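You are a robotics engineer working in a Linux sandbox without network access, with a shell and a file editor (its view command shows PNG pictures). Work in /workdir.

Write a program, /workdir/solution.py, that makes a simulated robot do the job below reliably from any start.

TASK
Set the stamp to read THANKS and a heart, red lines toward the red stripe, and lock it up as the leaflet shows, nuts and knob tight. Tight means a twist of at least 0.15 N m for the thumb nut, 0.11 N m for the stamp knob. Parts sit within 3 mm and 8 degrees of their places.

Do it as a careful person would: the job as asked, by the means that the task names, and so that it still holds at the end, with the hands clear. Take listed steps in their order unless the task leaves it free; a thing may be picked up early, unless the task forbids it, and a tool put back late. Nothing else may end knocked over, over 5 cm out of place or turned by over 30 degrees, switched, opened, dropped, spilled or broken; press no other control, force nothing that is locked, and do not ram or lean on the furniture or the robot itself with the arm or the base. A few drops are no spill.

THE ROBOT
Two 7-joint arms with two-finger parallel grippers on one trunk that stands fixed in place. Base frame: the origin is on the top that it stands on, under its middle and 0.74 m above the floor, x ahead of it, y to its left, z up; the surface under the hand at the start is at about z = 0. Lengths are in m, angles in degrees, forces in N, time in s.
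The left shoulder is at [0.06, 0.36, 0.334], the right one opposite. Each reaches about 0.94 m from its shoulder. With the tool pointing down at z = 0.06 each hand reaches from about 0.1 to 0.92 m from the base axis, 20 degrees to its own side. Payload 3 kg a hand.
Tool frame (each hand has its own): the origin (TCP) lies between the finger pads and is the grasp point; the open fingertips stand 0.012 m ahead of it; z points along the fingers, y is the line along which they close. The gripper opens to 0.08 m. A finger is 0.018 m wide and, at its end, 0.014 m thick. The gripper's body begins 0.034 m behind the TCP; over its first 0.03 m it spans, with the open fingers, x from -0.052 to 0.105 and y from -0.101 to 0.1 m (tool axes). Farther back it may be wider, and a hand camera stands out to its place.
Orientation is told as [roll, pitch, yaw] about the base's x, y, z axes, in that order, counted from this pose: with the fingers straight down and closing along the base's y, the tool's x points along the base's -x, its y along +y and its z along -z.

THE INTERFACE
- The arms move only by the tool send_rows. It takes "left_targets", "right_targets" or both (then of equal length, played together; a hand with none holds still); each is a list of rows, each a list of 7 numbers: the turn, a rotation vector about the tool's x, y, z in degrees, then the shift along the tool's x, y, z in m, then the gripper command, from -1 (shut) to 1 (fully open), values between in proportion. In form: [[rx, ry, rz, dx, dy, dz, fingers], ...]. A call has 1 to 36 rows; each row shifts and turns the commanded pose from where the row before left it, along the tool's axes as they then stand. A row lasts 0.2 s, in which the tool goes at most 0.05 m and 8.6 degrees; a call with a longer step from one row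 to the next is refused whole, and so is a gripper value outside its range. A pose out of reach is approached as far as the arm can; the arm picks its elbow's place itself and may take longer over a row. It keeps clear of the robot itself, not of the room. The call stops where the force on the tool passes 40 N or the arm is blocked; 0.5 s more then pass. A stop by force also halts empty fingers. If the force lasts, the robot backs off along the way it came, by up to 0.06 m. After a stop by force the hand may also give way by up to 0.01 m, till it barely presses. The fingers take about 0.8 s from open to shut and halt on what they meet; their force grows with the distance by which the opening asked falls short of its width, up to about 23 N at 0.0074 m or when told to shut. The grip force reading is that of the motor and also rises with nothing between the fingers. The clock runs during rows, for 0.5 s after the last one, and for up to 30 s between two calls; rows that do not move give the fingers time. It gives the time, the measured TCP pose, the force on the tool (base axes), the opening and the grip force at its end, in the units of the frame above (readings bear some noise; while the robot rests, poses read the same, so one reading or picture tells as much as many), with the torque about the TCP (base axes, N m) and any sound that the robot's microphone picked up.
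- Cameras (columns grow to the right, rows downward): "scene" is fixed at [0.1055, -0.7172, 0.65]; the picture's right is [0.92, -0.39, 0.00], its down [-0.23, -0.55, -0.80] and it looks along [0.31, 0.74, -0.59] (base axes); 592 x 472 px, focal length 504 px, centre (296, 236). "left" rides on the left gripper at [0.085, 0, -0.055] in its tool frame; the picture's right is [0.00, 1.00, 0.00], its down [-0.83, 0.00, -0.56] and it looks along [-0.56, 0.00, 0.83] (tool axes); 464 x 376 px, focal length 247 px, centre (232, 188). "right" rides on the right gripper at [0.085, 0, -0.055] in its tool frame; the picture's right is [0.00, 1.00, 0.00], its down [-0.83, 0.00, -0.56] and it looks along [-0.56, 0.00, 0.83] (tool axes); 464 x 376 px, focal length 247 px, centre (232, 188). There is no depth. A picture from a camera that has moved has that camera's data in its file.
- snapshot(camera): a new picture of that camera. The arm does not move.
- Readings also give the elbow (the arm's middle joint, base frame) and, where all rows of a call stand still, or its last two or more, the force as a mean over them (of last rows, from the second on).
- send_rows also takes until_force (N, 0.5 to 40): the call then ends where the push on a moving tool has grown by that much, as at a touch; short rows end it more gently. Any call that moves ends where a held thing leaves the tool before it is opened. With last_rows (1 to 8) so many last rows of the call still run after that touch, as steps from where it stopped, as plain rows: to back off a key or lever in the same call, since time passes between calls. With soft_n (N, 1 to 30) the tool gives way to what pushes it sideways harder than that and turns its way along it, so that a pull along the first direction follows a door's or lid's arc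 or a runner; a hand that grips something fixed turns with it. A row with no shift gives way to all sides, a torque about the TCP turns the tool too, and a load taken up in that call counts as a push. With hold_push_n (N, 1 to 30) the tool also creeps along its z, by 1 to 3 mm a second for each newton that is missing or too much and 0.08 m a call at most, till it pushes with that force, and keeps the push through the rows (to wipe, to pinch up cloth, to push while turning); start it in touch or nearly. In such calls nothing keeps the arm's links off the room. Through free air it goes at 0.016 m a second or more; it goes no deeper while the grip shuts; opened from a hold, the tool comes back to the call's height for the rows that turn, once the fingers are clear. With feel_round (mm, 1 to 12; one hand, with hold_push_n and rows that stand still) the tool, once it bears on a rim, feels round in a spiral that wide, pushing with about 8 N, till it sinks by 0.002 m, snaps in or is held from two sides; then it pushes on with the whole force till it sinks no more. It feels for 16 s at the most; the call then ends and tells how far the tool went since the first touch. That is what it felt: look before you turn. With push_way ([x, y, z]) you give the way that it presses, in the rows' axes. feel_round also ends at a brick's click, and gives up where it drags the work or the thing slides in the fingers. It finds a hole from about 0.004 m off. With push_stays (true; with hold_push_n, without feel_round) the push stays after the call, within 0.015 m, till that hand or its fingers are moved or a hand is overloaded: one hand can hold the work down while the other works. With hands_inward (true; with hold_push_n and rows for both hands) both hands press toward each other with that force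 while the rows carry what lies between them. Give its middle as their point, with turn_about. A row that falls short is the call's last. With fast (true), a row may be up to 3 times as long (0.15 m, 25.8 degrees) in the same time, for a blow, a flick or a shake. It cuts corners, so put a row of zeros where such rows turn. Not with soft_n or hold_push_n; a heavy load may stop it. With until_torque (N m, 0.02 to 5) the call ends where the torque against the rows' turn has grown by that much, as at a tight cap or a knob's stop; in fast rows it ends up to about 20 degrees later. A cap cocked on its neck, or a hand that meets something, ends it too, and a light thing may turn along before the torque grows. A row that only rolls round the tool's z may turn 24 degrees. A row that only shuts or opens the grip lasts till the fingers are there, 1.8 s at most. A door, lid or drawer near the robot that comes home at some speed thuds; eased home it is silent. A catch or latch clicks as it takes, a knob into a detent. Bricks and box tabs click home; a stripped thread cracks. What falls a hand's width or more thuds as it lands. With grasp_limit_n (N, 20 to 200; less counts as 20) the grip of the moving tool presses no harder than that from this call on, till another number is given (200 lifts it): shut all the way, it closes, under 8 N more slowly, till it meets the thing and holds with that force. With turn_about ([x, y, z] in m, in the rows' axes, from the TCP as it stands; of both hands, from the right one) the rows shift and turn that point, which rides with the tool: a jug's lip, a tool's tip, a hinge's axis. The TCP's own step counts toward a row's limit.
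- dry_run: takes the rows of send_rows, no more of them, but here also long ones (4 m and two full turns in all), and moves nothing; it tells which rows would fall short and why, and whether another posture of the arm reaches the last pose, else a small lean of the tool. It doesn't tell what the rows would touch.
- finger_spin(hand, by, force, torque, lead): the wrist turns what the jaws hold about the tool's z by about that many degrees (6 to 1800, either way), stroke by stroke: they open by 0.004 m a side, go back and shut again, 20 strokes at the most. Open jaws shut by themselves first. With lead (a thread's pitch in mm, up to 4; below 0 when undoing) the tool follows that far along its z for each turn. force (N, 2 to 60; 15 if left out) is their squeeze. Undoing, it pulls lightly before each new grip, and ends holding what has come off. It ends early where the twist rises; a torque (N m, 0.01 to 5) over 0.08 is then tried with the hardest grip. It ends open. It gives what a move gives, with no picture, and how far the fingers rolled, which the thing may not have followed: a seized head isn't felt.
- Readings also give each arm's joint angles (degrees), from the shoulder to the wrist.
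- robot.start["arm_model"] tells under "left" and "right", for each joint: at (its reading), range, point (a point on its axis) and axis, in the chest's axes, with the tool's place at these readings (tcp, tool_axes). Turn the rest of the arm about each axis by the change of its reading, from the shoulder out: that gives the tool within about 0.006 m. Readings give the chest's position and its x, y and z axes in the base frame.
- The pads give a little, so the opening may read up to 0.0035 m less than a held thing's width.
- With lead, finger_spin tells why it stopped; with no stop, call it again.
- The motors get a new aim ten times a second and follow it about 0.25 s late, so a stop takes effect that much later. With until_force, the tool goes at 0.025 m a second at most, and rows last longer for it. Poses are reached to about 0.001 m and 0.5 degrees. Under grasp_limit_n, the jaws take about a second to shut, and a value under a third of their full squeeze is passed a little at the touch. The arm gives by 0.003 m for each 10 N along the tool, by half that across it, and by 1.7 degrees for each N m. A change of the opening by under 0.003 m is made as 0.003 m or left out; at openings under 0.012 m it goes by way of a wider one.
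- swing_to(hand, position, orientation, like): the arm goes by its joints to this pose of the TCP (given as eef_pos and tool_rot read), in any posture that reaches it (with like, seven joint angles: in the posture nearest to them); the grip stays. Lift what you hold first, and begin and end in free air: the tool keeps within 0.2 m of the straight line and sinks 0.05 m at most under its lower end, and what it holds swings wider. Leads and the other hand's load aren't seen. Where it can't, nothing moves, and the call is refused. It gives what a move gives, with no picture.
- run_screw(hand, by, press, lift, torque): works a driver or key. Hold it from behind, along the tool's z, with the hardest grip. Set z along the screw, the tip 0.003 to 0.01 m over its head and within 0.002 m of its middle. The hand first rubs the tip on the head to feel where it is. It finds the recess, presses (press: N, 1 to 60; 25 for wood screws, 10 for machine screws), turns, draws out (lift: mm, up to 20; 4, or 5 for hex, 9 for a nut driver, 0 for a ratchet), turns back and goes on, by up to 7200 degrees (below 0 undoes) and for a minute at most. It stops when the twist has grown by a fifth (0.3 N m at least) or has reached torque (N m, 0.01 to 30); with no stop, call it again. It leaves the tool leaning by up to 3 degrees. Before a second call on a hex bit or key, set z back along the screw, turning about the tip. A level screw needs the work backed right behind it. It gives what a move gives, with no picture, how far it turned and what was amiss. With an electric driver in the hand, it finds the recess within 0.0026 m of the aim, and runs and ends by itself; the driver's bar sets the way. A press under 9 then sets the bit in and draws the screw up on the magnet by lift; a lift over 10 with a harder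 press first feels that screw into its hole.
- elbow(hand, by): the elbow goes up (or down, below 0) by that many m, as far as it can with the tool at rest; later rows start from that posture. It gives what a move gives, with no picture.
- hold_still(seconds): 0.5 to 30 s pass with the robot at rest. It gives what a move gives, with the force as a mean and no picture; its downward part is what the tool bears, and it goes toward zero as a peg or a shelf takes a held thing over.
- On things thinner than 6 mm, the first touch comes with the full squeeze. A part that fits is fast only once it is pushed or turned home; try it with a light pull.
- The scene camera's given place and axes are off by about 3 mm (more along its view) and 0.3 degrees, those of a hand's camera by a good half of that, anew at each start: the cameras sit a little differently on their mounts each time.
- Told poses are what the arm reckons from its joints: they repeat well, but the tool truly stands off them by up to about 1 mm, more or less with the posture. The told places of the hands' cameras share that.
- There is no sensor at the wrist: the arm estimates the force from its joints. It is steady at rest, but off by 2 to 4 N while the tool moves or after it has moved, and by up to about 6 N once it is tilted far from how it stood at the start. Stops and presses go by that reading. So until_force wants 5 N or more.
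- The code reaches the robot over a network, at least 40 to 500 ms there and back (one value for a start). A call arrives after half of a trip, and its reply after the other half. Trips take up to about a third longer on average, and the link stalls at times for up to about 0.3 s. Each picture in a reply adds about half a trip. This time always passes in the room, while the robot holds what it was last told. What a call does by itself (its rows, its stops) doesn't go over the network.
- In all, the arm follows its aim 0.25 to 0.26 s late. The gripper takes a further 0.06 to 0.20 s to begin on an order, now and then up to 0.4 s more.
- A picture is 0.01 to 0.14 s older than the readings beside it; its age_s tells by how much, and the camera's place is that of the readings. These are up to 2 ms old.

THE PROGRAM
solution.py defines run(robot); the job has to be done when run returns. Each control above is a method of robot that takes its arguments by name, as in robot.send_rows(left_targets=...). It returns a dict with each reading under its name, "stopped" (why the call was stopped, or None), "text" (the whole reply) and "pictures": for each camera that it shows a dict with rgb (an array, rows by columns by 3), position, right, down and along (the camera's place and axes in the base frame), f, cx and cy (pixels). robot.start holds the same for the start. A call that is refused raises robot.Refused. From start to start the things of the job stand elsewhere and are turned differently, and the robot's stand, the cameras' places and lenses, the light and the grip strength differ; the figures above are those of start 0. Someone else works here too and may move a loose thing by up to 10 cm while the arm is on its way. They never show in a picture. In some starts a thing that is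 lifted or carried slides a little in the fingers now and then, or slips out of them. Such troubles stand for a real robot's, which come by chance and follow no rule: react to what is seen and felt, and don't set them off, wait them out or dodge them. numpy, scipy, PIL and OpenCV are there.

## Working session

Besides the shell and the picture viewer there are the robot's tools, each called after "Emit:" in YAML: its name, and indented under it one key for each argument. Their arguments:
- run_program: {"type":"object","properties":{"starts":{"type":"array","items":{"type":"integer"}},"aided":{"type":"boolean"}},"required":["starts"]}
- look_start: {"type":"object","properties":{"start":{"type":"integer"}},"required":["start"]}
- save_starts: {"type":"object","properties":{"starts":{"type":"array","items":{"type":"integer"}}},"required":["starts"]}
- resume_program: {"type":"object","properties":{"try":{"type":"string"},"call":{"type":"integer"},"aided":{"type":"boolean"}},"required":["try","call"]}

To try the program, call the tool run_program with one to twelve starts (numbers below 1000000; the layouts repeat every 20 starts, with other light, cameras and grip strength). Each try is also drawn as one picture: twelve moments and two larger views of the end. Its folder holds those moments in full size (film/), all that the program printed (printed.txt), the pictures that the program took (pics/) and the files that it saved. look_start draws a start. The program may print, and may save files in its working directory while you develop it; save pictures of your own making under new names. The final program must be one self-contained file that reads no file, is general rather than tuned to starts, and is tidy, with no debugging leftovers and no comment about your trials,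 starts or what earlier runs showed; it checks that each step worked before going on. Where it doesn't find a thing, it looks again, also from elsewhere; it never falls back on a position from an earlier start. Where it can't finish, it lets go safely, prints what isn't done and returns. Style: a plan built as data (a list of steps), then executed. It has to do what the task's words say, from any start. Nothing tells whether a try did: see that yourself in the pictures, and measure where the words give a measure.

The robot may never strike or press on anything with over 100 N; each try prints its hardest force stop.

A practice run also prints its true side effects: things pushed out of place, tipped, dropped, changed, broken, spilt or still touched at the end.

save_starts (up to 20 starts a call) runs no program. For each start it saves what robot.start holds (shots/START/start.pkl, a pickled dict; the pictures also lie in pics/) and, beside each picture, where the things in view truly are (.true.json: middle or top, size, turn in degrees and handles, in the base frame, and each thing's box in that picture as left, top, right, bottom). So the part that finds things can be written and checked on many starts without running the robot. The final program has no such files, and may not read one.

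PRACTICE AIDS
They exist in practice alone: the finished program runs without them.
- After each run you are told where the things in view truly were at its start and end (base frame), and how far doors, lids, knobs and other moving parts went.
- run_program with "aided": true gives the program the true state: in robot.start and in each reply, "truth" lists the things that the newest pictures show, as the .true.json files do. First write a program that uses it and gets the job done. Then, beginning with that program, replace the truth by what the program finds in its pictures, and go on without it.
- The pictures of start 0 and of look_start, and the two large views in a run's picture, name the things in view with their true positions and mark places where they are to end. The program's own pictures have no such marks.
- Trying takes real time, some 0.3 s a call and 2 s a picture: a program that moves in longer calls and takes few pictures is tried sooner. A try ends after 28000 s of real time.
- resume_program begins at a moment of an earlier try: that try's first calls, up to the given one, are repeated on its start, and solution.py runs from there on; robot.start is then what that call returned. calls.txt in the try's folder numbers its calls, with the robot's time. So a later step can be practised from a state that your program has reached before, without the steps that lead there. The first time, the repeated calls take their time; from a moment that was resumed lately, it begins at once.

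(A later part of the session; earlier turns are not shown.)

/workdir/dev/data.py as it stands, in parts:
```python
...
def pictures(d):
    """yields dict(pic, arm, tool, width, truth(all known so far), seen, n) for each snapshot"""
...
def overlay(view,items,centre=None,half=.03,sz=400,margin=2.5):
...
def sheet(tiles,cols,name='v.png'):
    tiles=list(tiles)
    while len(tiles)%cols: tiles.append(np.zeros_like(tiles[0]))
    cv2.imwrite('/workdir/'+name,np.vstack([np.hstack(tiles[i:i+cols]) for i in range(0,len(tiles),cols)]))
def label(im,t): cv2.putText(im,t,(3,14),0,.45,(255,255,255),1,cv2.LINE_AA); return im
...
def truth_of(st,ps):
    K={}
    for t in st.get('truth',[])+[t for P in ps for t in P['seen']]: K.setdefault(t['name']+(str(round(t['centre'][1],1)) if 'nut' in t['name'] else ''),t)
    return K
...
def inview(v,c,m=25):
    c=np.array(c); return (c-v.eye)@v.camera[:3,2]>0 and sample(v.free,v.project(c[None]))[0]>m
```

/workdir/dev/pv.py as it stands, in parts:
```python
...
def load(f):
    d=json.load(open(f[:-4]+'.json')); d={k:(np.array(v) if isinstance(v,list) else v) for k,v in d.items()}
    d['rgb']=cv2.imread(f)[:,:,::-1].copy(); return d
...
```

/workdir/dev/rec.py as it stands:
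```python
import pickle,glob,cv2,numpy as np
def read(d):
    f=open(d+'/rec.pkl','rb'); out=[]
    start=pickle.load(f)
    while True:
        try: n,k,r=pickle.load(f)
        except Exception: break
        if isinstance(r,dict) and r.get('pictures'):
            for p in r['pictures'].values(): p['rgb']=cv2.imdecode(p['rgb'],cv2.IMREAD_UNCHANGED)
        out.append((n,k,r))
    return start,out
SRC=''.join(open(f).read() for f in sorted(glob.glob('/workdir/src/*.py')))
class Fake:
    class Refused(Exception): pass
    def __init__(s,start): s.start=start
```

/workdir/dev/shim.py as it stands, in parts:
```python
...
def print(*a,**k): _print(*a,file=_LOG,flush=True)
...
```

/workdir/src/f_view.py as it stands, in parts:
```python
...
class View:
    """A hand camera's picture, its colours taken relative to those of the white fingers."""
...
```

```bash
cd /workdir; cat src/f_view.py; cat dev/data.py dev/shim.py dev/build.py
```

```text
# ---------------------------------------------------------------- pictures

FINGER_PIECES = ([(0, 0.012), (0.0135, 0.012), (0.0145, -0.0055), (0, -0.0055)],
                 [(0.007, -0.005), (0.015, -0.005), (0.027, -0.022), (0.015, -0.022)],
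                 [(0.009, -0.021), (0.027, -0.021), (0.04, -0.036), (0.009, -0.036)])
WHITE_SPOTS = ((0.013, -0.01), (0.014, -0.0115), (0.015, -0.013), (0.017, -0.016))


def told_pose(picture):
    axes = np.array([picture["right"], picture["down"], picture["along"]], float).T
    return pose(picture["position"], Rotation.from_matrix(axes).as_matrix())


def sample(image, pixels):
    """Interpolated values of an image at an array of pixels."""
    flat = (pixels.reshape(-1, 2) - 0.5).astype(np.float32)
    rows = np.pad(flat, ((0, 64 - len(flat) % 64), (0, 0))).reshape(-1, 64, 2)
    values = cv2.remap(image, rows, None, cv2.INTER_LINEAR, borderMode=cv2.BORDER_REPLICATE)
    return values.reshape((-1,) + image.shape[2:])[:len(flat)].reshape(pixels.shape[:-1] + image.shape[2:])


def blurred(image, sigma):
    return cv2.GaussianBlur(image, (0, 0), sigma)


def gradient(image):
    return np.dstack([cv2.Scharr(image, cv2.CV_32F, *order) / 32 for order in ((1, 0), (0, 1))])


class View:
    """A hand camera's picture, its colours taken relative to those of the white fingers."""

    def __init__(self, picture, tool, mount, opening):
        self.tool, self.opening, self.camera = tool, opening, tool @ mount
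        self.focal, self.centre = picture["f"], np.array([picture["cx"], picture["cy"]])
        raw = np.asarray(picture["rgb"], np.float32)[..., :3] + 2
        spots = [(0.0095, side * (opening / 2 + y), z) for side in (-1, 1) for y, z in WHITE_SPOTS]
        self.rgb = raw / np.median(sample(blurred(raw, 1.5), self.project(apply(tool, spots))), axis=0)
        logs = np.log(blurred(self.rgb, 0.9))
        self.redness, self.blueness = logs[..., 0] - logs[..., 1], logs[..., 2] - logs[..., 1]
        self.lightness = logs.mean(2)

    @property
    def eye(self):
        return self.camera[:3, 3]

    def project(self, points):
        local = (points - self.eye) @ self.camera[:3, :3]
        return self.centre + self.focal * local[..., :2] / np.maximum(local[..., 2:], 1e-4)

    def on_level(self, pixels, height):
        """Where the rays through some pixels meet a level plane."""
        pixels = (np.asarray(pixels) - self.centre) / self.focal
        rays = np.concatenate([pixels, np.ones_like(pixels[..., :1])], -1) @ self.camera[:3, :3].T
        return self.eye + rays * (height - self.eye[2]) / np.minimum(rays[..., 2:], -1e-3)

    @cached_property
    def free(self):
        """Each pixel's distance from the fingers and the picture's border."""
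        mask = np.zeros(self.rgb.shape[:2], np.uint8)
        mask[1:-1, 1:-1] = 1
        for side, piece in itertools.product((-1, 1), FINGER_PIECES):
            corners = [(x, side * (self.opening / 2 + y), z) for x in (-0.0095, 0.0095) for y, z in piece]
            hull = cv2.convexHull(self.project(apply(self.tool, corners)).astype(np.int32))
            cv2.fillConvexPoly(mask, hull, 0)
        return cv2.distanceTransform(mask, cv2.DIST_L2, 3)

    @cached_property
    def slopes(self):
        """For each cue, the gradient of what it names; for any edge, with its angle doubled."""
        red, green, blue = cv2.split(blurred(self.rgb, 0.5))
        light = 0.3 * red + 0.5 * green + 0.2 * blue
        level = blurred(light, 4) + 0.1
        bright, reds, yellows = (gradient(channel) / level[..., None] for channel in
                                 (light, blurred(red - green, 0.6), blurred(green - blue, 0.6)))
        doubled = sum(weight * (g[..., 0] + 1j * g[..., 1]) ** 2
                      for weight, g in ((1, bright), (3, reds), (3, yellows)))
        doubled /= np.sqrt(np.abs(doubled)) + 1e-9
        return [np.dstack([doubled.real, doubled.imag]) / 0.05, bright / 0.06, -bright / 0.06,
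                reds / 0.04, yellows / 0.025, gradient(blurred(self.blueness, 1.2)) / 0.004]

    @cached_property
    def directions(self):
        """The slopes with their strength levelled off at 1."""
        return np.array([slope / np.sqrt(1 + (slope ** 2).sum(2, keepdims=True)) for slope in self.slopes])


# ---------------------------------------------------------------- fitting shapes to pictures

RAY_STEPS = np.array([1.5, 3, 5, 8, 12, 17, 23, 30, 38, 48])[:, None, None] / 1000


class Trace:
    """The edges of a posed shape that a view should show."""

    def __init__(self, view, shape, at, screens=(), margin=2.5):
        rows = shape.outline(apply(inverse(at), view.eye))
        points = apply(at, rows[:, POINT])
        tangents, sight = rows[:, TANGENT] @ at[:3, :3].T, unit(view.eye - points)
        pixels = view.project(points)
        weights = np.linalg.norm(np.cross(tangents, sight), axis=1)
        shown = weights > 0.25
        self.expected = weights[shown].sum()
        if margin:
            shown &= sample(view.free, pixels) > margin
        screens = list(screens) + shape.placed(at)[shape.is_clear:]
        shown[shown] = clearance(screens, points[shown] + RAY_STEPS * sight[shown], 0).min(0) > -0.0004
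        rows, points, tangents, pixels = rows[shown], points[shown], tangents[shown], pixels[shown]
        normals = unit(view.project(points + 1e-4 * tangents) - pixels)[:, ::-1] * (1, -1)
        inward = view.project(points + 1e-4 * rows[:, INWARD] @ at[:3, :3].T) - pixels
        normals *= np.where((normals * inward).sum(1, keepdims=True) < 0, -1, 1)
        self.view, self.points, self.pixels, self.normals = view, points, pixels, normals
        self.cues, self.weights = rows[:, CUE].astype(int), weights[shown]
        doubled = np.stack([normals[:, 0] ** 2 - normals[:, 1] ** 2, 2 * normals.prod(1)], 1)
        self.wanted = np.where(self.cues[:, None] == ANY, doubled, normals)

    def support(self):
        """How well the picture bears the edges out, from about 0 to 1."""
        strength = self.profiles(np.array([-0.5, 0, 0.5]), self.view.directions).max(1)
        return float(strength @ self.weights / (self.weights.sum() + 3))

    def profiles(self, offsets, fields):
        pixels = self.pixels[:, None] + offsets[:, None] * self.normals[:, None]
        found = np.zeros(pixels.shape)
        for cue in np.unique(self.cues):
            found[self.cues == cue] = sample(fields[cue], pixels[self.cues == cue])
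        return (found * self.wanted[:, None]).sum(2)

    def best_shift(self, reach):
        """The best support within some pixels, and the shift that gives it."""
        steps = np.arange(-int(reach), int(reach) + 1, 1 + int(reach) // 14)
        shifts = np.stack(np.meshgrid(steps, steps), -1).reshape(-1, 2)
        fields = self.view.directions
        x, y = np.clip(self.pixels.astype(int)[:, None] + shifts, 0, np.array(fields.shape[2:0:-1]) - 1).T
        scores = (fields[self.cues, y, x] * self.wanted).sum(2) @ self.weights / (self.weights.sum() + 3)
        return float(scores.max()), shifts[scores.argmax()]

    def misses(self, reach):
        """How far the likeliest edge lies from each sample along its normal, and a weight."""
        offsets = np.arange(-2 * np.ceil(reach) - 4, 2 * np.ceil(reach) + 5) / 2
        p = self.profiles(offsets, self.view.slopes)
        middle = p[:, 2:-2]
        strength = np.maximum(middle, 0) ** 2 / (1 + middle ** 2)
        peaks = (middle >= p[:, 1:-3]) & (middle >= p[:, 3:-1])
        merit = peaks * strength * np.exp(-(offsets[2:-2] / reach) ** 2)
        each, best = np.arange(len(p)), merit.argmax(1)
        before, at, after = (p[each, best + i] for i in (0, 2, 4))
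        fine = np.clip((after - before) / np.maximum(2 * (2 * at - before - after), 1e-6), -0.5, 0.5)
        return offsets[best + 2] + fine, self.weights * (peaks * strength)[each, best]

    def slope(self, origin):
        """How far the samples move along their normals with a shift and a turn of the shape."""
        view = self.view
        depth = (self.points - view.eye) @ view.camera[:3, 2]
        back = -((self.pixels - view.centre) * self.normals).sum(1)
        rates = np.c_[view.focal * self.normals, back] @ view.camera[:3, :3].T / depth[:, None]
        return np.hstack([rates, np.cross(self.points - origin, rates)])


def leeway(shifts, turns, axes=np.eye(3)):
    """The stiffness of a prior, from its spreads in mm and degrees about some axes."""
    spreads = np.r_[np.broadcast_to(shifts, 3) / 1000, np.radians(np.broadcast_to(turns, 3))]
    both = np.kron(np.eye(2), axes)
    return both @ np.diag(spreads ** -2.0) @ both.T


def fit(shape, at, views, prior, screens=(), reaches=(3, 2, 1.2), margin=2.5):
    """Draws a pose onto the edges in some views; gives it with its support."""
    start = at
    for reach in reaches:
        traces = [Trace(view, shape, at, screens, margin) for view in views]
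        slope = np.vstack([trace.slope(at[:3, 3]) for trace in traces])
        misses, weights = np.hstack([trace.misses(reach) for trace in traces])
        drift = np.r_[at[:3, 3] - start[:3, 3], Rotation.from_matrix(at[:3, :3] @ start[:3, :3].T).as_rotvec()]
        step = np.zeros(6)
        for _ in range(4):
            weighted = slope.T * weights / (1 + (2 * (misses - slope @ step) / reach) ** 2) ** 2
            step = np.linalg.solve(weighted @ slope + prior, weighted @ misses - prior @ drift)
        at = nudged(at, step)
    return at, float(np.mean([Trace(view, shape, at, screens, margin).support() for view in views]))


def search(shape, guesses, view, reach, prior, screens=(), keep=3, level=True, margin=2.5):
    """The best fit from some guesses, each of which may be off by the reach."""
    ranked = []
    for at in guesses:
        trace = Trace(view, shape, at, screens, margin)
        if trace.weights.sum() < 0.15 * trace.expected:
            continue
        middle = trace.points.mean(0)
        depth = (middle - view.eye) @ view.camera[:3, 2]
        score, shift = trace.best_shift(reach * view.focal / depth)
        if level:
            by = view.on_level(view.project(middle) + shift, middle[2]) - middle
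        else:
            by = view.camera[:3, :2] @ shift * depth / view.focal
        ranked.append((score, shifted(at, by)))
    ranked.sort(key=lambda pair: -pair[0])
    fits = [fit(shape, at, [view], prior, screens, margin=margin) for _, at in ranked[:keep]]
    return max(fits, key=lambda pair: pair[1], default=(guesses[0], 0.0))
import sys;sys.path.insert(0,'/workdir/dev')
from rec import *
exec(SRC)
np.set_printoptions(precision=4,suppress=True,linewidth=200)
def pictures(d):
    """yields dict(pic, arm, tool, width, truth(all known so far), seen, n) for each snapshot"""
    st,calls=read(d); rd=dict(st); out=[]; known={}
    mounts={a:inverse(pose(st[a+'_eef_pos'],Rotation.from_euler('xyz',st[a+'_tool_rot'],degrees=True).as_matrix()@DOWNWARD))@told_pose(st['pictures'][a]) for a in('left','right')}
    for i,(n,k,r) in enumerate(calls):
        if not isinstance(r,dict): continue
        if n=='snapshot':
            a=k['camera']
            if a=='scene': continue
            p=r['pictures'][a]
            out.append(dict(pic=p,arm=a,tool=told_pose(p)@inverse(mounts[a]),mount=mounts[a],width=rd[a+'_width'],seen=r.get('truth',[]),n=i+1,dir=d))
        else: rd.update(r)
    return st,out
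def overlay(view,items,centre=None,half=.03,sz=400,margin=2.5):
    uv=view.project(np.array(centre)); d=(np.array(centre)-view.eye)@view.camera[:3,2]; r=half*view.focal/max(d,.01); k=sz/2/r
    M=np.array([[k,0,sz/2-uv[0]*k+.5*k-.5],[0,k,sz/2-uv[1]*k+.5*k-.5]])
    im=cv2.warpAffine(view.rgb,M,(sz,sz),flags=cv2.INTER_CUBIC)
    im=np.clip(im*(225/max(np.percentile(im,99),.2)),0,255).astype(np.uint8)[:,:,::-1].copy()
    col=[(0,255,255),(255,255,0),(255,0,255),(0,255,0),(255,0,0),(0,0,255)]
    for it in items:
        t=Trace(view,it[0],it[1],it[2] if len(it)>2 else (),margin)
        for p,c in zip((t.pixels-uv)*k+sz/2-.5,t.cues): cv2.circle(im,(int(p[0]*8),int(p[1]*8)),10,col[c],-1,cv2.LINE_AA,3)
    return im
def sheet(tiles,cols,name='v.png'):
    tiles=list(tiles)
    while len(tiles)%cols: tiles.append(np.zeros_like(tiles[0]))
    cv2.imwrite('/workdir/'+name,np.vstack([np.hstack(tiles[i:i+cols]) for i in range(0,len(tiles),cols)]))
def label(im,t): cv2.putText(im,t,(3,14),0,.45,(255,255,255),1,cv2.LINE_AA); return im
def calibrated(ps,verbose=False):
    mounts={}
    for a in('left','right'):
        Q=[P for P in ps if P['arm']==a and P['width']>.07][:3]
        if not Q: continue
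        offs=[]
        for P in Q:
            v=View(P['pic'],P['tool'],P['mount'],P['width']); sh=pads_shape(P['width'])
            at,s=search(sh,[shifted(v.tool,d*v.camera[:3,2]) for d in np.arange(-.01,.0101,.0005)],v,.005,leeway(4,.001),level=False,margin=0)
            offs.append(np.r_[(inverse(v.tool)@at)[:3,3],s/1000])
        if verbose: print(Q[0]['dir'][-7:],a,(np.array(offs)*1000).round(2).tolist())
        mounts[a]=shifted(Q[0]['mount'],-np.median(offs,0)[:3])
    for P in ps: P['view']=View(P['pic'],P['tool'],mounts.get(P['arm'],P['mount']),P['width'])
    return ps
def truth_of(st,ps):
    K={}
    for t in st.get('truth',[])+[t for P in ps for t in P['seen']]: K.setdefault(t['name']+(str(round(t['centre'][1],1)) if 'nut' in t['name'] else ''),t)
    return K
def true_pose(t):
    c=t['centre']; z=t['foot_top_z'][0]
    return pose((c[0],c[1],z),rot(2,t['yaw']))
def frame_pose(st,ps): return true_pose(truth_of(st,ps)['stamp frame'])
def inview(v,c,m=25):
    c=np.array(c); return (c-v.eye)@v.camera[:3,2]>0 and sample(v.free,v.project(c[None]))[0]>m

# ======== development shim (not part of the final program)
import pickle as _pk, time as _tm, traceback as _tb
_LOG=open('log.txt','w'); _REC=open('rec.pkl','wb'); _print=print
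np.set_printoptions(precision=4,suppress=True,linewidth=200)
def print(*a,**k): _print(*a,file=_LOG,flush=True)
class _Spy:
    def __init__(s,r):
        s.r=r; s.start=r.start; s.Refused=r.Refused; s.n=0; s.last=r.start
        if 'left' not in s.start['pictures'] or 'right' not in s.start['pictures']:
            s.start=dict(r.start); s.start.update(r.hold_still(seconds=0.5)); s.start['pictures']={c:r.snapshot(camera=c)['pictures'][c] for c in('left','right','scene')}
        _pk.dump(s.start,_REC)
    def __getattr__(s,name):
        def f(**k):
            s.n+=1
            h=k.get('hand') or k.get('camera') or ('left' if 'left_targets' in k else 'right')
            o={a:b for a,b in k.items() if a not in('hand','left_targets','right_targets','position','orientation','like','camera')}
            try: r=getattr(s.r,name)(**k)
            except s.r.Refused as e:
                print(f'  #{s.n} {name} {h} REFUSED {e}',np.round(k.get('position',[]),3),np.round(k.get('like',[]))); _pk.dump((name,k,str(e)),_REC); _REC.flush(); raise
            s.last=r
            q=dict(r)
            if q.get('pictures'): q['pictures']={c:dict(p,rgb=cv2.imencode('.png',np.asarray(p['rgb']))[1]) for c,p in q['pictures'].items()}
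            _pk.dump((name,k,q),_REC); _REC.flush()
            if h+'_eef_pos' in r:
                ex=[x[:150] for x in r['text'].split('\n') if not x.startswith(('left_','right_','chest','clock','right joints','left joints'))]
                J=np.round(r[h+'_joint angles']).astype(int).tolist()
                dj=f" dJ{np.abs(np.array(r[h+'_joint angles'])-k['like']).max():.0f}" if 'like' in k else ''
                print(f"  #{s.n} {name} {h[0]} t{r['clock']:.0f} {r[h+'_eef_pos']} {r[h+'_tool_rot']} F{r[h+'_contact_force']} w{r[h+'_width']} J{J}{dj}".replace(', ',','),o or '',ex or '')
            else: print(f'  #{s.n} {name} {h}')
            return r
        return f
_run=run
def run(robot):
    t=_tm.time()
    try: _run(_Spy(robot))
    except Exception:
        print(_tb.format_exc()); _print('CRASH',_tb.format_exc()[-400:])
    print('real time',_tm.time()-t,'cpu',_tm.process_time())
import sys,glob
a=sys.argv[1:]
src=''.join(open(f).read() for f in sorted(glob.glob('/workdir/src/*.py')))
if a and a[0]=='final': out=src.rstrip()+'\n'
else: out=src+''.join(open(f).read() for f in a)+open('/workdir/dev/shim.py').read()
compile(out,'solution.py','exec')
open('/workdir/solution.py','w').write(out)
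```

```bash
cd /workdir; cat dev/rec.py dev/x_data.py dev/x_common.py; cat show_truth.py | head -30
```

```text
import pickle,glob,cv2,numpy as np
def read(d):
    f=open(d+'/rec.pkl','rb'); out=[]
    start=pickle.load(f)
    while True:
        try: n,k,r=pickle.load(f)
        except Exception: break
        if isinstance(r,dict) and r.get('pictures'):
            for p in r['pictures'].values(): p['rgb']=cv2.imdecode(p['rgb'],cv2.IMREAD_UNCHANGED)
        out.append((n,k,r))
    return start,out
SRC=''.join(open(f).read() for f in sorted(glob.glob('/workdir/src/*.py')))
class Fake:
    class Refused(Exception): pass
    def __init__(s,start): s.start=start
def view_pose(a,p,dist,yaw,pitch):
    T=tool_pose((0,0,0),yaw,pitch); C=T@a.mount
    return shifted(T,np.array(p)-C[:3,3]-dist*unit(C[:3,2]-0.12*C[:3,1]))
def best(a,cands,S):
    out=[]
    for T,extra in cands:
        if S.distance(apply(T,hand_points(a.width))).min()<.012: continue
        q,c=a.posture([T],S,a.joints)
        if q is not None: out.append((c+extra,q,T))
    return min(out,key=lambda o:o[0]) if out else None
def run(robot):
    L,R=setup(robot); known={}
    def note():
        for t in robot.last.get('truth',[]): known[t['name']+(str(round(t['centre'][1],2)) if 'nut' in t['name'] else '')]=t
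    note(); S=solids_from(known.values())
    rng=np.random.default_rng(int(abs(L.aim[0,3])*1e4))
    for a in (L,R): rise(a); a.travel(PARKED,S)
    for a,sg in ((L,1),(R,-1)):
        for x,y in ((.27,.5),(.27,.3),(.27,.1),(.45,.1),(.45,.3),(.45,.5)):
            b=best(a,[(view_pose(a,(x,sg*y+.03,0),.26,yw,pt),abs(pt-34)/40) for yw in range(-180,180,30) for pt in (14,24,34,44)],S)
            if b is None: print('no view',x,y); continue
            a.travel(b[1],S,b[2]); print('SURVEY'); a.look(); note()
        a.travel(PARKED,S)
    S=solids_from(known.values())
    blocks=[t for t in known.values() if 'block' in t['name']]; rng.shuffle(blocks); blocks.sort(key=lambda t:-t['tilt']-(t['centre'][2]<.018))
    fr=[t for t in known.values() if 'frame' in t['name']]
    todo={L:blocks[:4]+fr,R:[t for t in known.values() if any(k in t['name'] for k in('nut','knob','plate'))]+fr}
    for a in (L,R):
        for t in todo[a]:
          for rep in range(2 if t['tilt']>2 else 1):
            c=np.array(t['centre']); y0=t['yaw']
            if 'frame' in t['name']: c=c+(0,rng.uniform(-.08,.08),0)
            yaws=(y0,y0+180) if any(k in t['name'] for k in('plate','knob','frame')) else (y0,y0+90,y0+180,y0+270)
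            pits=(-30,-20,20,45) if rep else (-20,0,20)
            b=best(a,[(tool_pose(c+(0,0,.065),yw,pt),rng.uniform(0,1)+(0 if rep else abs(pt)/15)) for yw in yaws for pt in pits],S)
            if b is None: print('no hover',t['name']); continue
            try: a.travel(b[1],S,b[2])
            except Setback as e: print(e); continue
            if 'frame' in t['name']: a.grip(.025)
            print('HOVER',t['name']); a.look()
        a.travel(PARKED,S)

def setup(robot):
    rd=dict(robot.start); L=Arm(robot,'left',rd); R=Arm(robot,'right',rd); L.other=R; R.other=L
    return L,R
def tr(robot,name):
    return [t for t in robot.last['truth'] if name in t['name']]
def solids_from(things):
    S=list(MAST)
    for t in things:
        c=np.array(t['centre'])
        if 'leaflet' in t['name']:
            S.append(box(pose((c[0]-.0965,c[1],0),rot(1,27)),(0.03,0,.15),(.06,.43,.3)))
        elif 'board' in t['name']: S.append(box(pose((c[0],c[1],0)),(0,0,.003),(.32,.76,.006)))
        elif 'napkin' not in t['name']: S.append(box(pose(c,rot(2,t['yaw'])),(0,0,0),t['size']))
    return Solids(S)
def goto(a,T,S,*more):
    q,c=a.posture([T,*more],S,a.joints)
    if q is None: raise Setback('no posture')
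    a.travel(q,S,T)
def rise(a):
    p=a.aim[:3,3]; a.move(shifted(a.aim,(0,0,max(0,.33-p[2]))),step=.045)
import json,glob,pickle
for s in range(20):
    T={}
    for c in ['scene','left','right']:
        for t in json.load(open(f'shots/{s}/pics/000_{c}.true.json'))['things']:
            T[(t['name'],tuple(t['centre']))]=t
    print(s,' | '.join(f"{k[0].replace('letter ','').replace(' block','').replace('stamp ','').replace('locking ','').replace('thumb ','').replace('parts ','')} {t['centre'][0]:.3f},{t['centre'][1]:.3f} {t['yaw']:.0f}"+(f" t{t['tilt']}" if t['tilt'] else '') for k,t in sorted(T.items())))
d=pickle.load(open('shots/0/start.pkl','rb'))
for k,v in d.items():
    if k!='pictures': print(k,v)
```

View /workdir/start0/pics/000_scene.png

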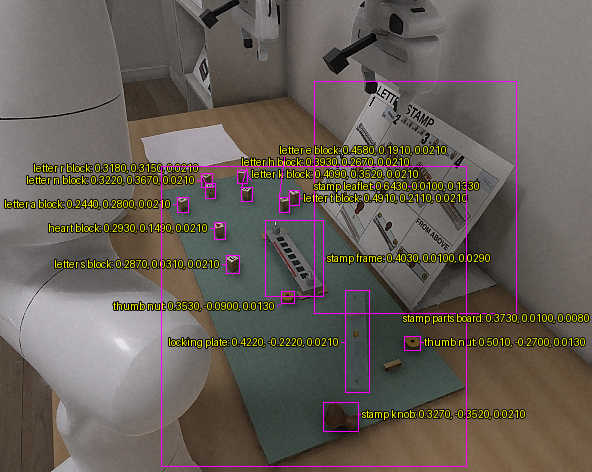

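View /workdir/v.png

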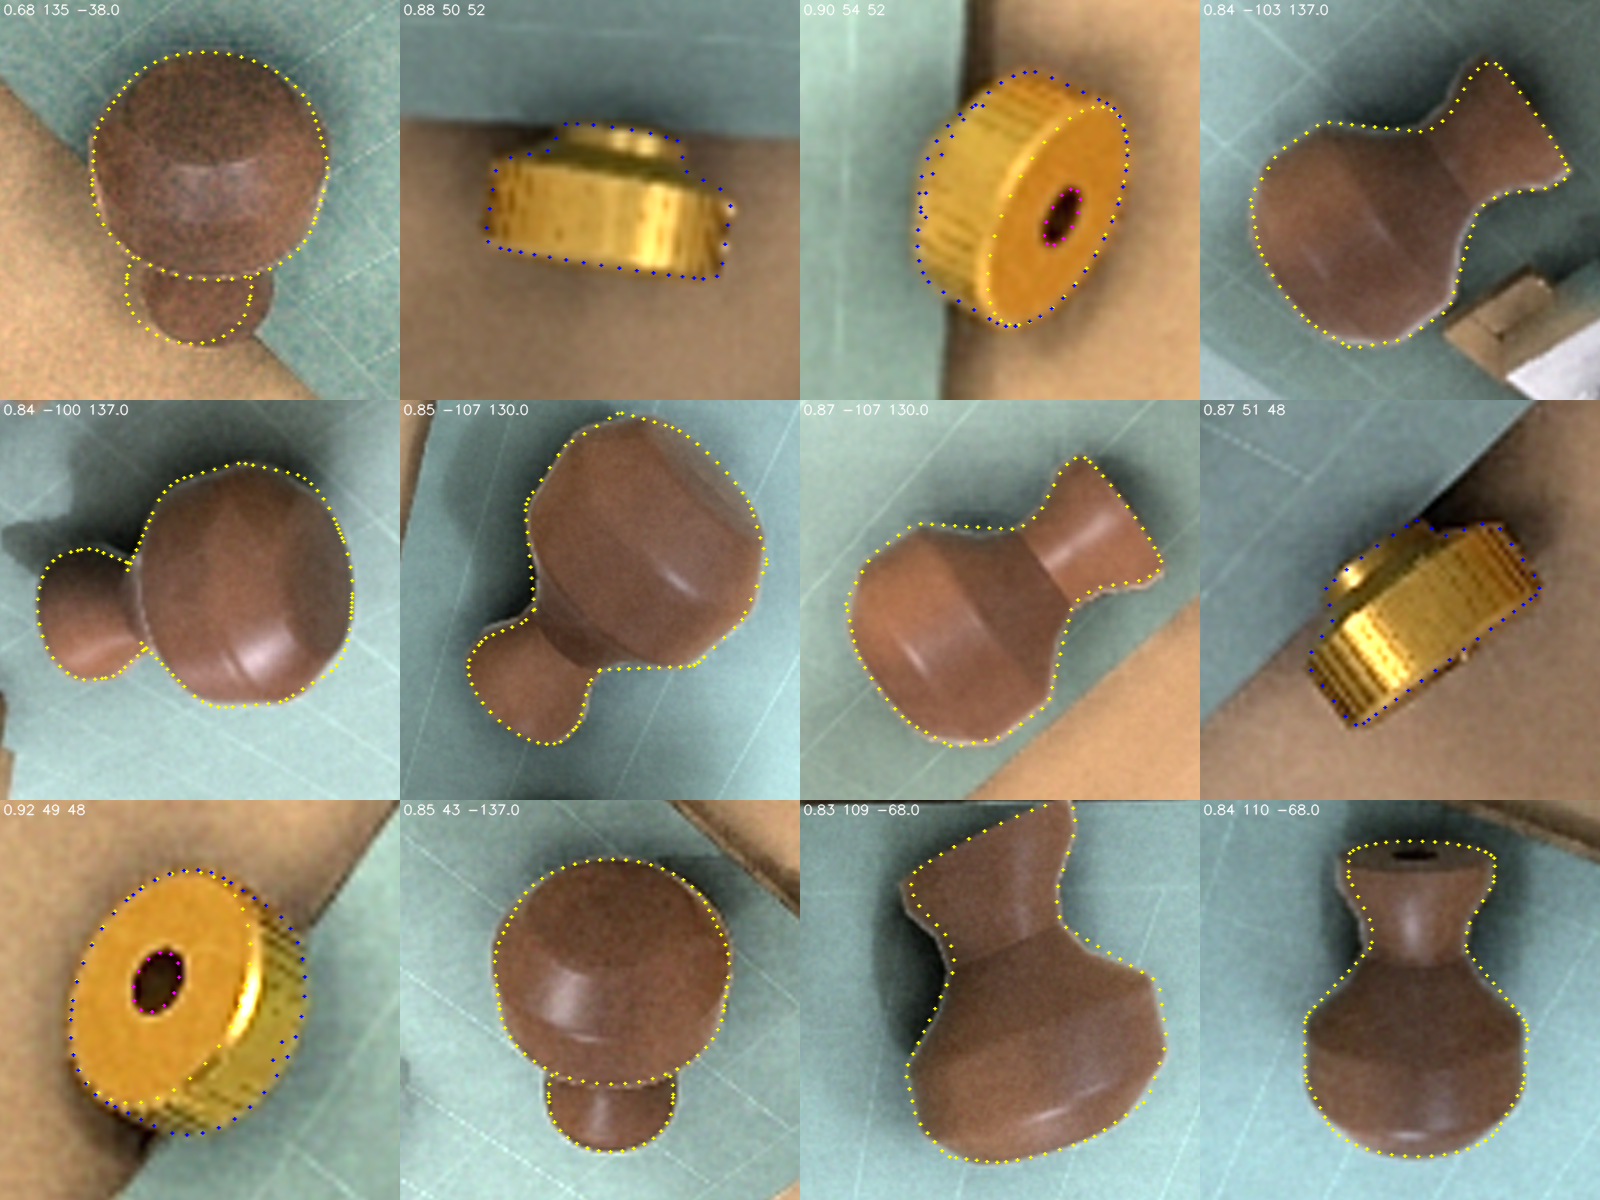

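```bash
cd /workdir; python3 - <<'E'
import json
for s in range(20):
    T={}
    for c in ['scene','left','right']:
        for t in json.load(open(f'shots/{s}/pics/000_{c}.true.json'))['things']:
            T[(t['name'],tuple(t['centre']))]=t
    fr=[t for t in T.values() if 'frame' in t['name']][0]['centre']
    o=[]
    for k,t in sorted(T.items()):
        n=t['name']
        if any(w in n for w in('frame','board','leaflet','napkin')): continue
        if 'block' in n and not t['tilt'] and t['centre'][2]>.018: continue
        if 'nut' in n and not t['tilt'] and t['centre'][2]>.011 and t['centre'][2]<.014: continue
        o.append(f"{n.replace('letter ','').replace(' block','').replace('stamp ','').replace('locking ','').replace('thumb ','')} {t['centre'][0]-fr[0]:.3f},{t['centre'][1]-fr[1]:.3f},{t['centre'][2]:.3f} y{t['yaw']:.0f} t{t['tilt']}")
    print(s,fr[:2],len(T),' | '.join(o))
t=[t for t in T.values() if 'plate' in t['name']][0]; print(t)
E
```

```text
0 [0.403, 0.01] 16 plate 0.019,-0.232,0.021 y-117 t4 | knob -0.076,-0.362,0.021 y-38 t76Traceback (most recent call last):
  File "<stdin>", line 7, in <module>
IndexError: list index out of range
```

```bash
cd /workdir; python3 - <<'E'
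import json
for s in range(20):
    T={}
    for c in ['scene','left','right']:
        for t in json.load(open(f'shots/{s}/pics/000_{c}.true.json'))['things']:
            T[(t['name'],tuple(t['centre']))]=t
    fr=[t for t in T.values() if 'board' in t['name']][0]['centre']; fr=[fr[0]+.03,fr[1]]
    o=[]
    for k,t in sorted(T.items()):
        n=t['name']
        if any(w in n for w in('frame','board','leaflet','napkin')): continue
        if 'block' in n and not t['tilt'] and t['centre'][2]>.018: continue
        if 'nut' in n and not t['tilt'] and t['centre'][2]>.011 and t['centre'][2]<.014: continue
        o.append(f"{n.replace('letter ','').replace(' block','').replace('stamp ','').replace('locking ','').replace('thumb ','')} {t['centre'][0]-fr[0]:.3f},{t['centre'][1]-fr[1]:.3f},{t['centre'][2]:.3f} y{t['yaw']:.0f} t{t['tilt']}")
    print(s,'%.3f %.3f'%tuple(fr),len(T),' | '.join(o))
t=[t for t in T.values() if 'plate' in t['name']][0]; print(t)
E
```

```text
0 0.403 0.010 16 plate 0.019,-0.232,0.021 y-117 t4 | knob -0.076,-0.362,0.021 y-38 t76Traceback (most recent call last):
  File "<stdin>", line 7, in <module>
IndexError: list index out of range
```

```bash
cd /workdir; python3 - <<'E'
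import json
for s in range(20):
    T={}
    for c in ['scene','left','right']:
        for t in json.load(open(f'shots/{s}/pics/000_{c}.true.json'))['things']:
            T[(t['name'],tuple(t['centre']))]=t
    fr=[t for t in T.values() if 'board' in t['name'] or 'frame' in t['name']]
    fr=[fr[0]['centre'][0]+.03*('board' in fr[0]['name']),fr[0]['centre'][1]] if fr else [0,0]
    o=[]
    for k,t in sorted(T.items()):
        n=t['name']
        if any(w in n for w in('frame','board','leaflet','napkin')): continue
        if 'block' in n and not t['tilt'] and t['centre'][2]>.018: continue
        if 'nut' in n and not t['tilt'] and t['centre'][2]>.011 and t['centre'][2]<.014: continue
        o.append(f"{n.replace('letter ','').replace(' block','').replace('stamp ','').replace('locking ','').replace('thumb ','')} {t['centre'][0]-fr[0]:.3f},{t['centre'][1]-fr[1]:.3f},{t['centre'][2]:.3f} y{t['yaw']:.0f} t{t['tilt']}")
    print(s,'%.3f %.3f'%tuple(fr),len(T),' | '.join(o))
t=[t for t in T.values() if 'plate' in t['name']][0]; print(t)
E
```

```text
0 0.403 0.010 16 plate 0.019,-0.232,0.021 y-117 t4 | knob -0.076,-0.362,0.021 y-38 t76
1 0.000 0.000 14 a 0.328,0.404,0.015 y-180 t0 | plate 0.372,-0.225,0.020 y-89 t20 | knob 0.312,-0.313,0.021 y132 t76
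2 0.353 -0.040 16 plate -0.058,-0.242,0.014 y14 t0 | knob -0.093,-0.399,0.015 y-133 t74
3 0.353 -0.040 16 plate 0.024,-0.254,0.020 y-112 t3 | knob -0.072,-0.303,0.021 y-151 t76 | nut -0.021,-0.394,0.007 y-148 t0
4 0.353 -0.040 15 plate 0.075,-0.298,0.022 y34 t8 | knob -0.075,-0.315,0.028 y-90 t0
5 0.403 0.010 16 plate -0.073,-0.160,0.014 y1 t0 | knob -0.060,-0.088,0.021 y137 t74 | nut 0.136,-0.259,0.011 y-86 t52
6 0.353 -0.040 16 h -0.052,0.411,0.015 y-61 t0 | plate 0.076,-0.334,0.014 y-110 t0 | knob -0.024,-0.330,0.021 y-118 t76
7 0.353 0.010 16 plate 0.045,-0.245,0.024 y-90 t0 | knob -0.012,-0.247,0.021 y-87 t76
8 0.403 0.110 16 plate 0.002,-0.389,0.012 y-179 t13 | knob 0.098,-0.290,0.021 y130 t74
9 0.403 0.110 16 heart -0.070,0.418,0.009 y130 t90 | k -0.035,0.408,0.009 y33 t90 | s 0.051,0.390,0.015 y-144 t0 | plate -0.080,-0.236,0.014 y-4 t0 | knob 0.104,-0.318,0.021 y-137 t76 | nut -0.026,-0.385,0.010 y-53 t48
10 0.403 0.010 16 plate 0.045,-0.245,0.024 y-90 t0 | knob -0.045,-0.238,0.021 y67 t76
11 0.353 -0.040 16 plate 0.077,-0.332,0.014 y-145 t0 | knob -0.079,-0.363,0.021 y-121 t76
12 0.403 -0.090 15 plate 0.056,-0.352,0.020 y-102 t6 | knob -0.057,-0.358,0.021 y-147 t76
13 0.353 -0.040 16 k 0.005,0.394,0.015 y-78 t0 | plate 0.060,-0.351,0.014 y31 t0 | knob -0.073,-0.142,0.021 y178 t76
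14 0.403 0.060 16 heart 0.018,0.416,0.009 y158 t90 | plate 0.046,-0.290,0.024 y-91 t0 | knob -0.014,-0.355,0.021 y-68 t76 | nut -0.067,-0.393,0.007 y-88 t0
15 0.000 0.000 13 k 0.367,0.352,0.015 y-155 t0 | plate 0.398,-0.285,0.024 y-90 t0 | knob 0.303,-0.358,0.021 y59 t76
16 0.403 0.010 16 heart 0.039,0.394,0.015 y-107 t0 | plate 0.006,-0.300,0.014 y-70 t0 | knob -0.075,-0.315,0.028 y-90 t0
17 0.353 0.010 16 plate 0.011,-0.332,0.021 y-151 t8 | knob -0.060,-0.214,0.021 y118 t76
18 0.403 0.010 16 plate 0.044,-0.365,0.019 y-89 t6 | knob -0.070,-0.368,0.021 y120 t75
19 0.353 0.060 16 plate 0.091,-0.316,0.020 y-8 t7 | knob -0.065,-0.181,0.021 y-40 t76
{'name': 'locking plate', 'centre': [0.444, -0.256, 0.02], 'size': [0.204, 0.036, 0.016], 'yaw': -8.0, 'tilt': 7, 'foot_top_z': [0.0, 0.041], 'box': [109, 0, 148, 88]}
```

```bash
cd /workdir; cat > dev/t_plate0.py <<'E'
from data import *
tiles=[]
for d in sorted(glob.glob('/workdir/runs/016_start*')):
    st,ps=pictures(d)
    K=truth_of(st,ps)
    if 'locking plate' not in K: continue
    t=K['locking plate']; c=np.array(t['centre'])
    best=[]
    for P in ps:
        v=View(P['pic'],P['tool'],P['mount'],P['width'])
        if inview(v,c,40): best.append((np.linalg.norm(v.eye-c),v))
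    if not best: continue
    best.sort(key=lambda b:b[0])
    far=[b for b in best if b[0]>.22][:1]
    for dist,v in best[:1]+far:
        tiles.append(label(overlay(v,[],c,.115,400),f"{d[-7:]} {dist:.2f} t{t['tilt']}"))
sheet(tiles[:16],4)
E
cd dev; python3 t_plate0.py
```

```text
(no output)
```

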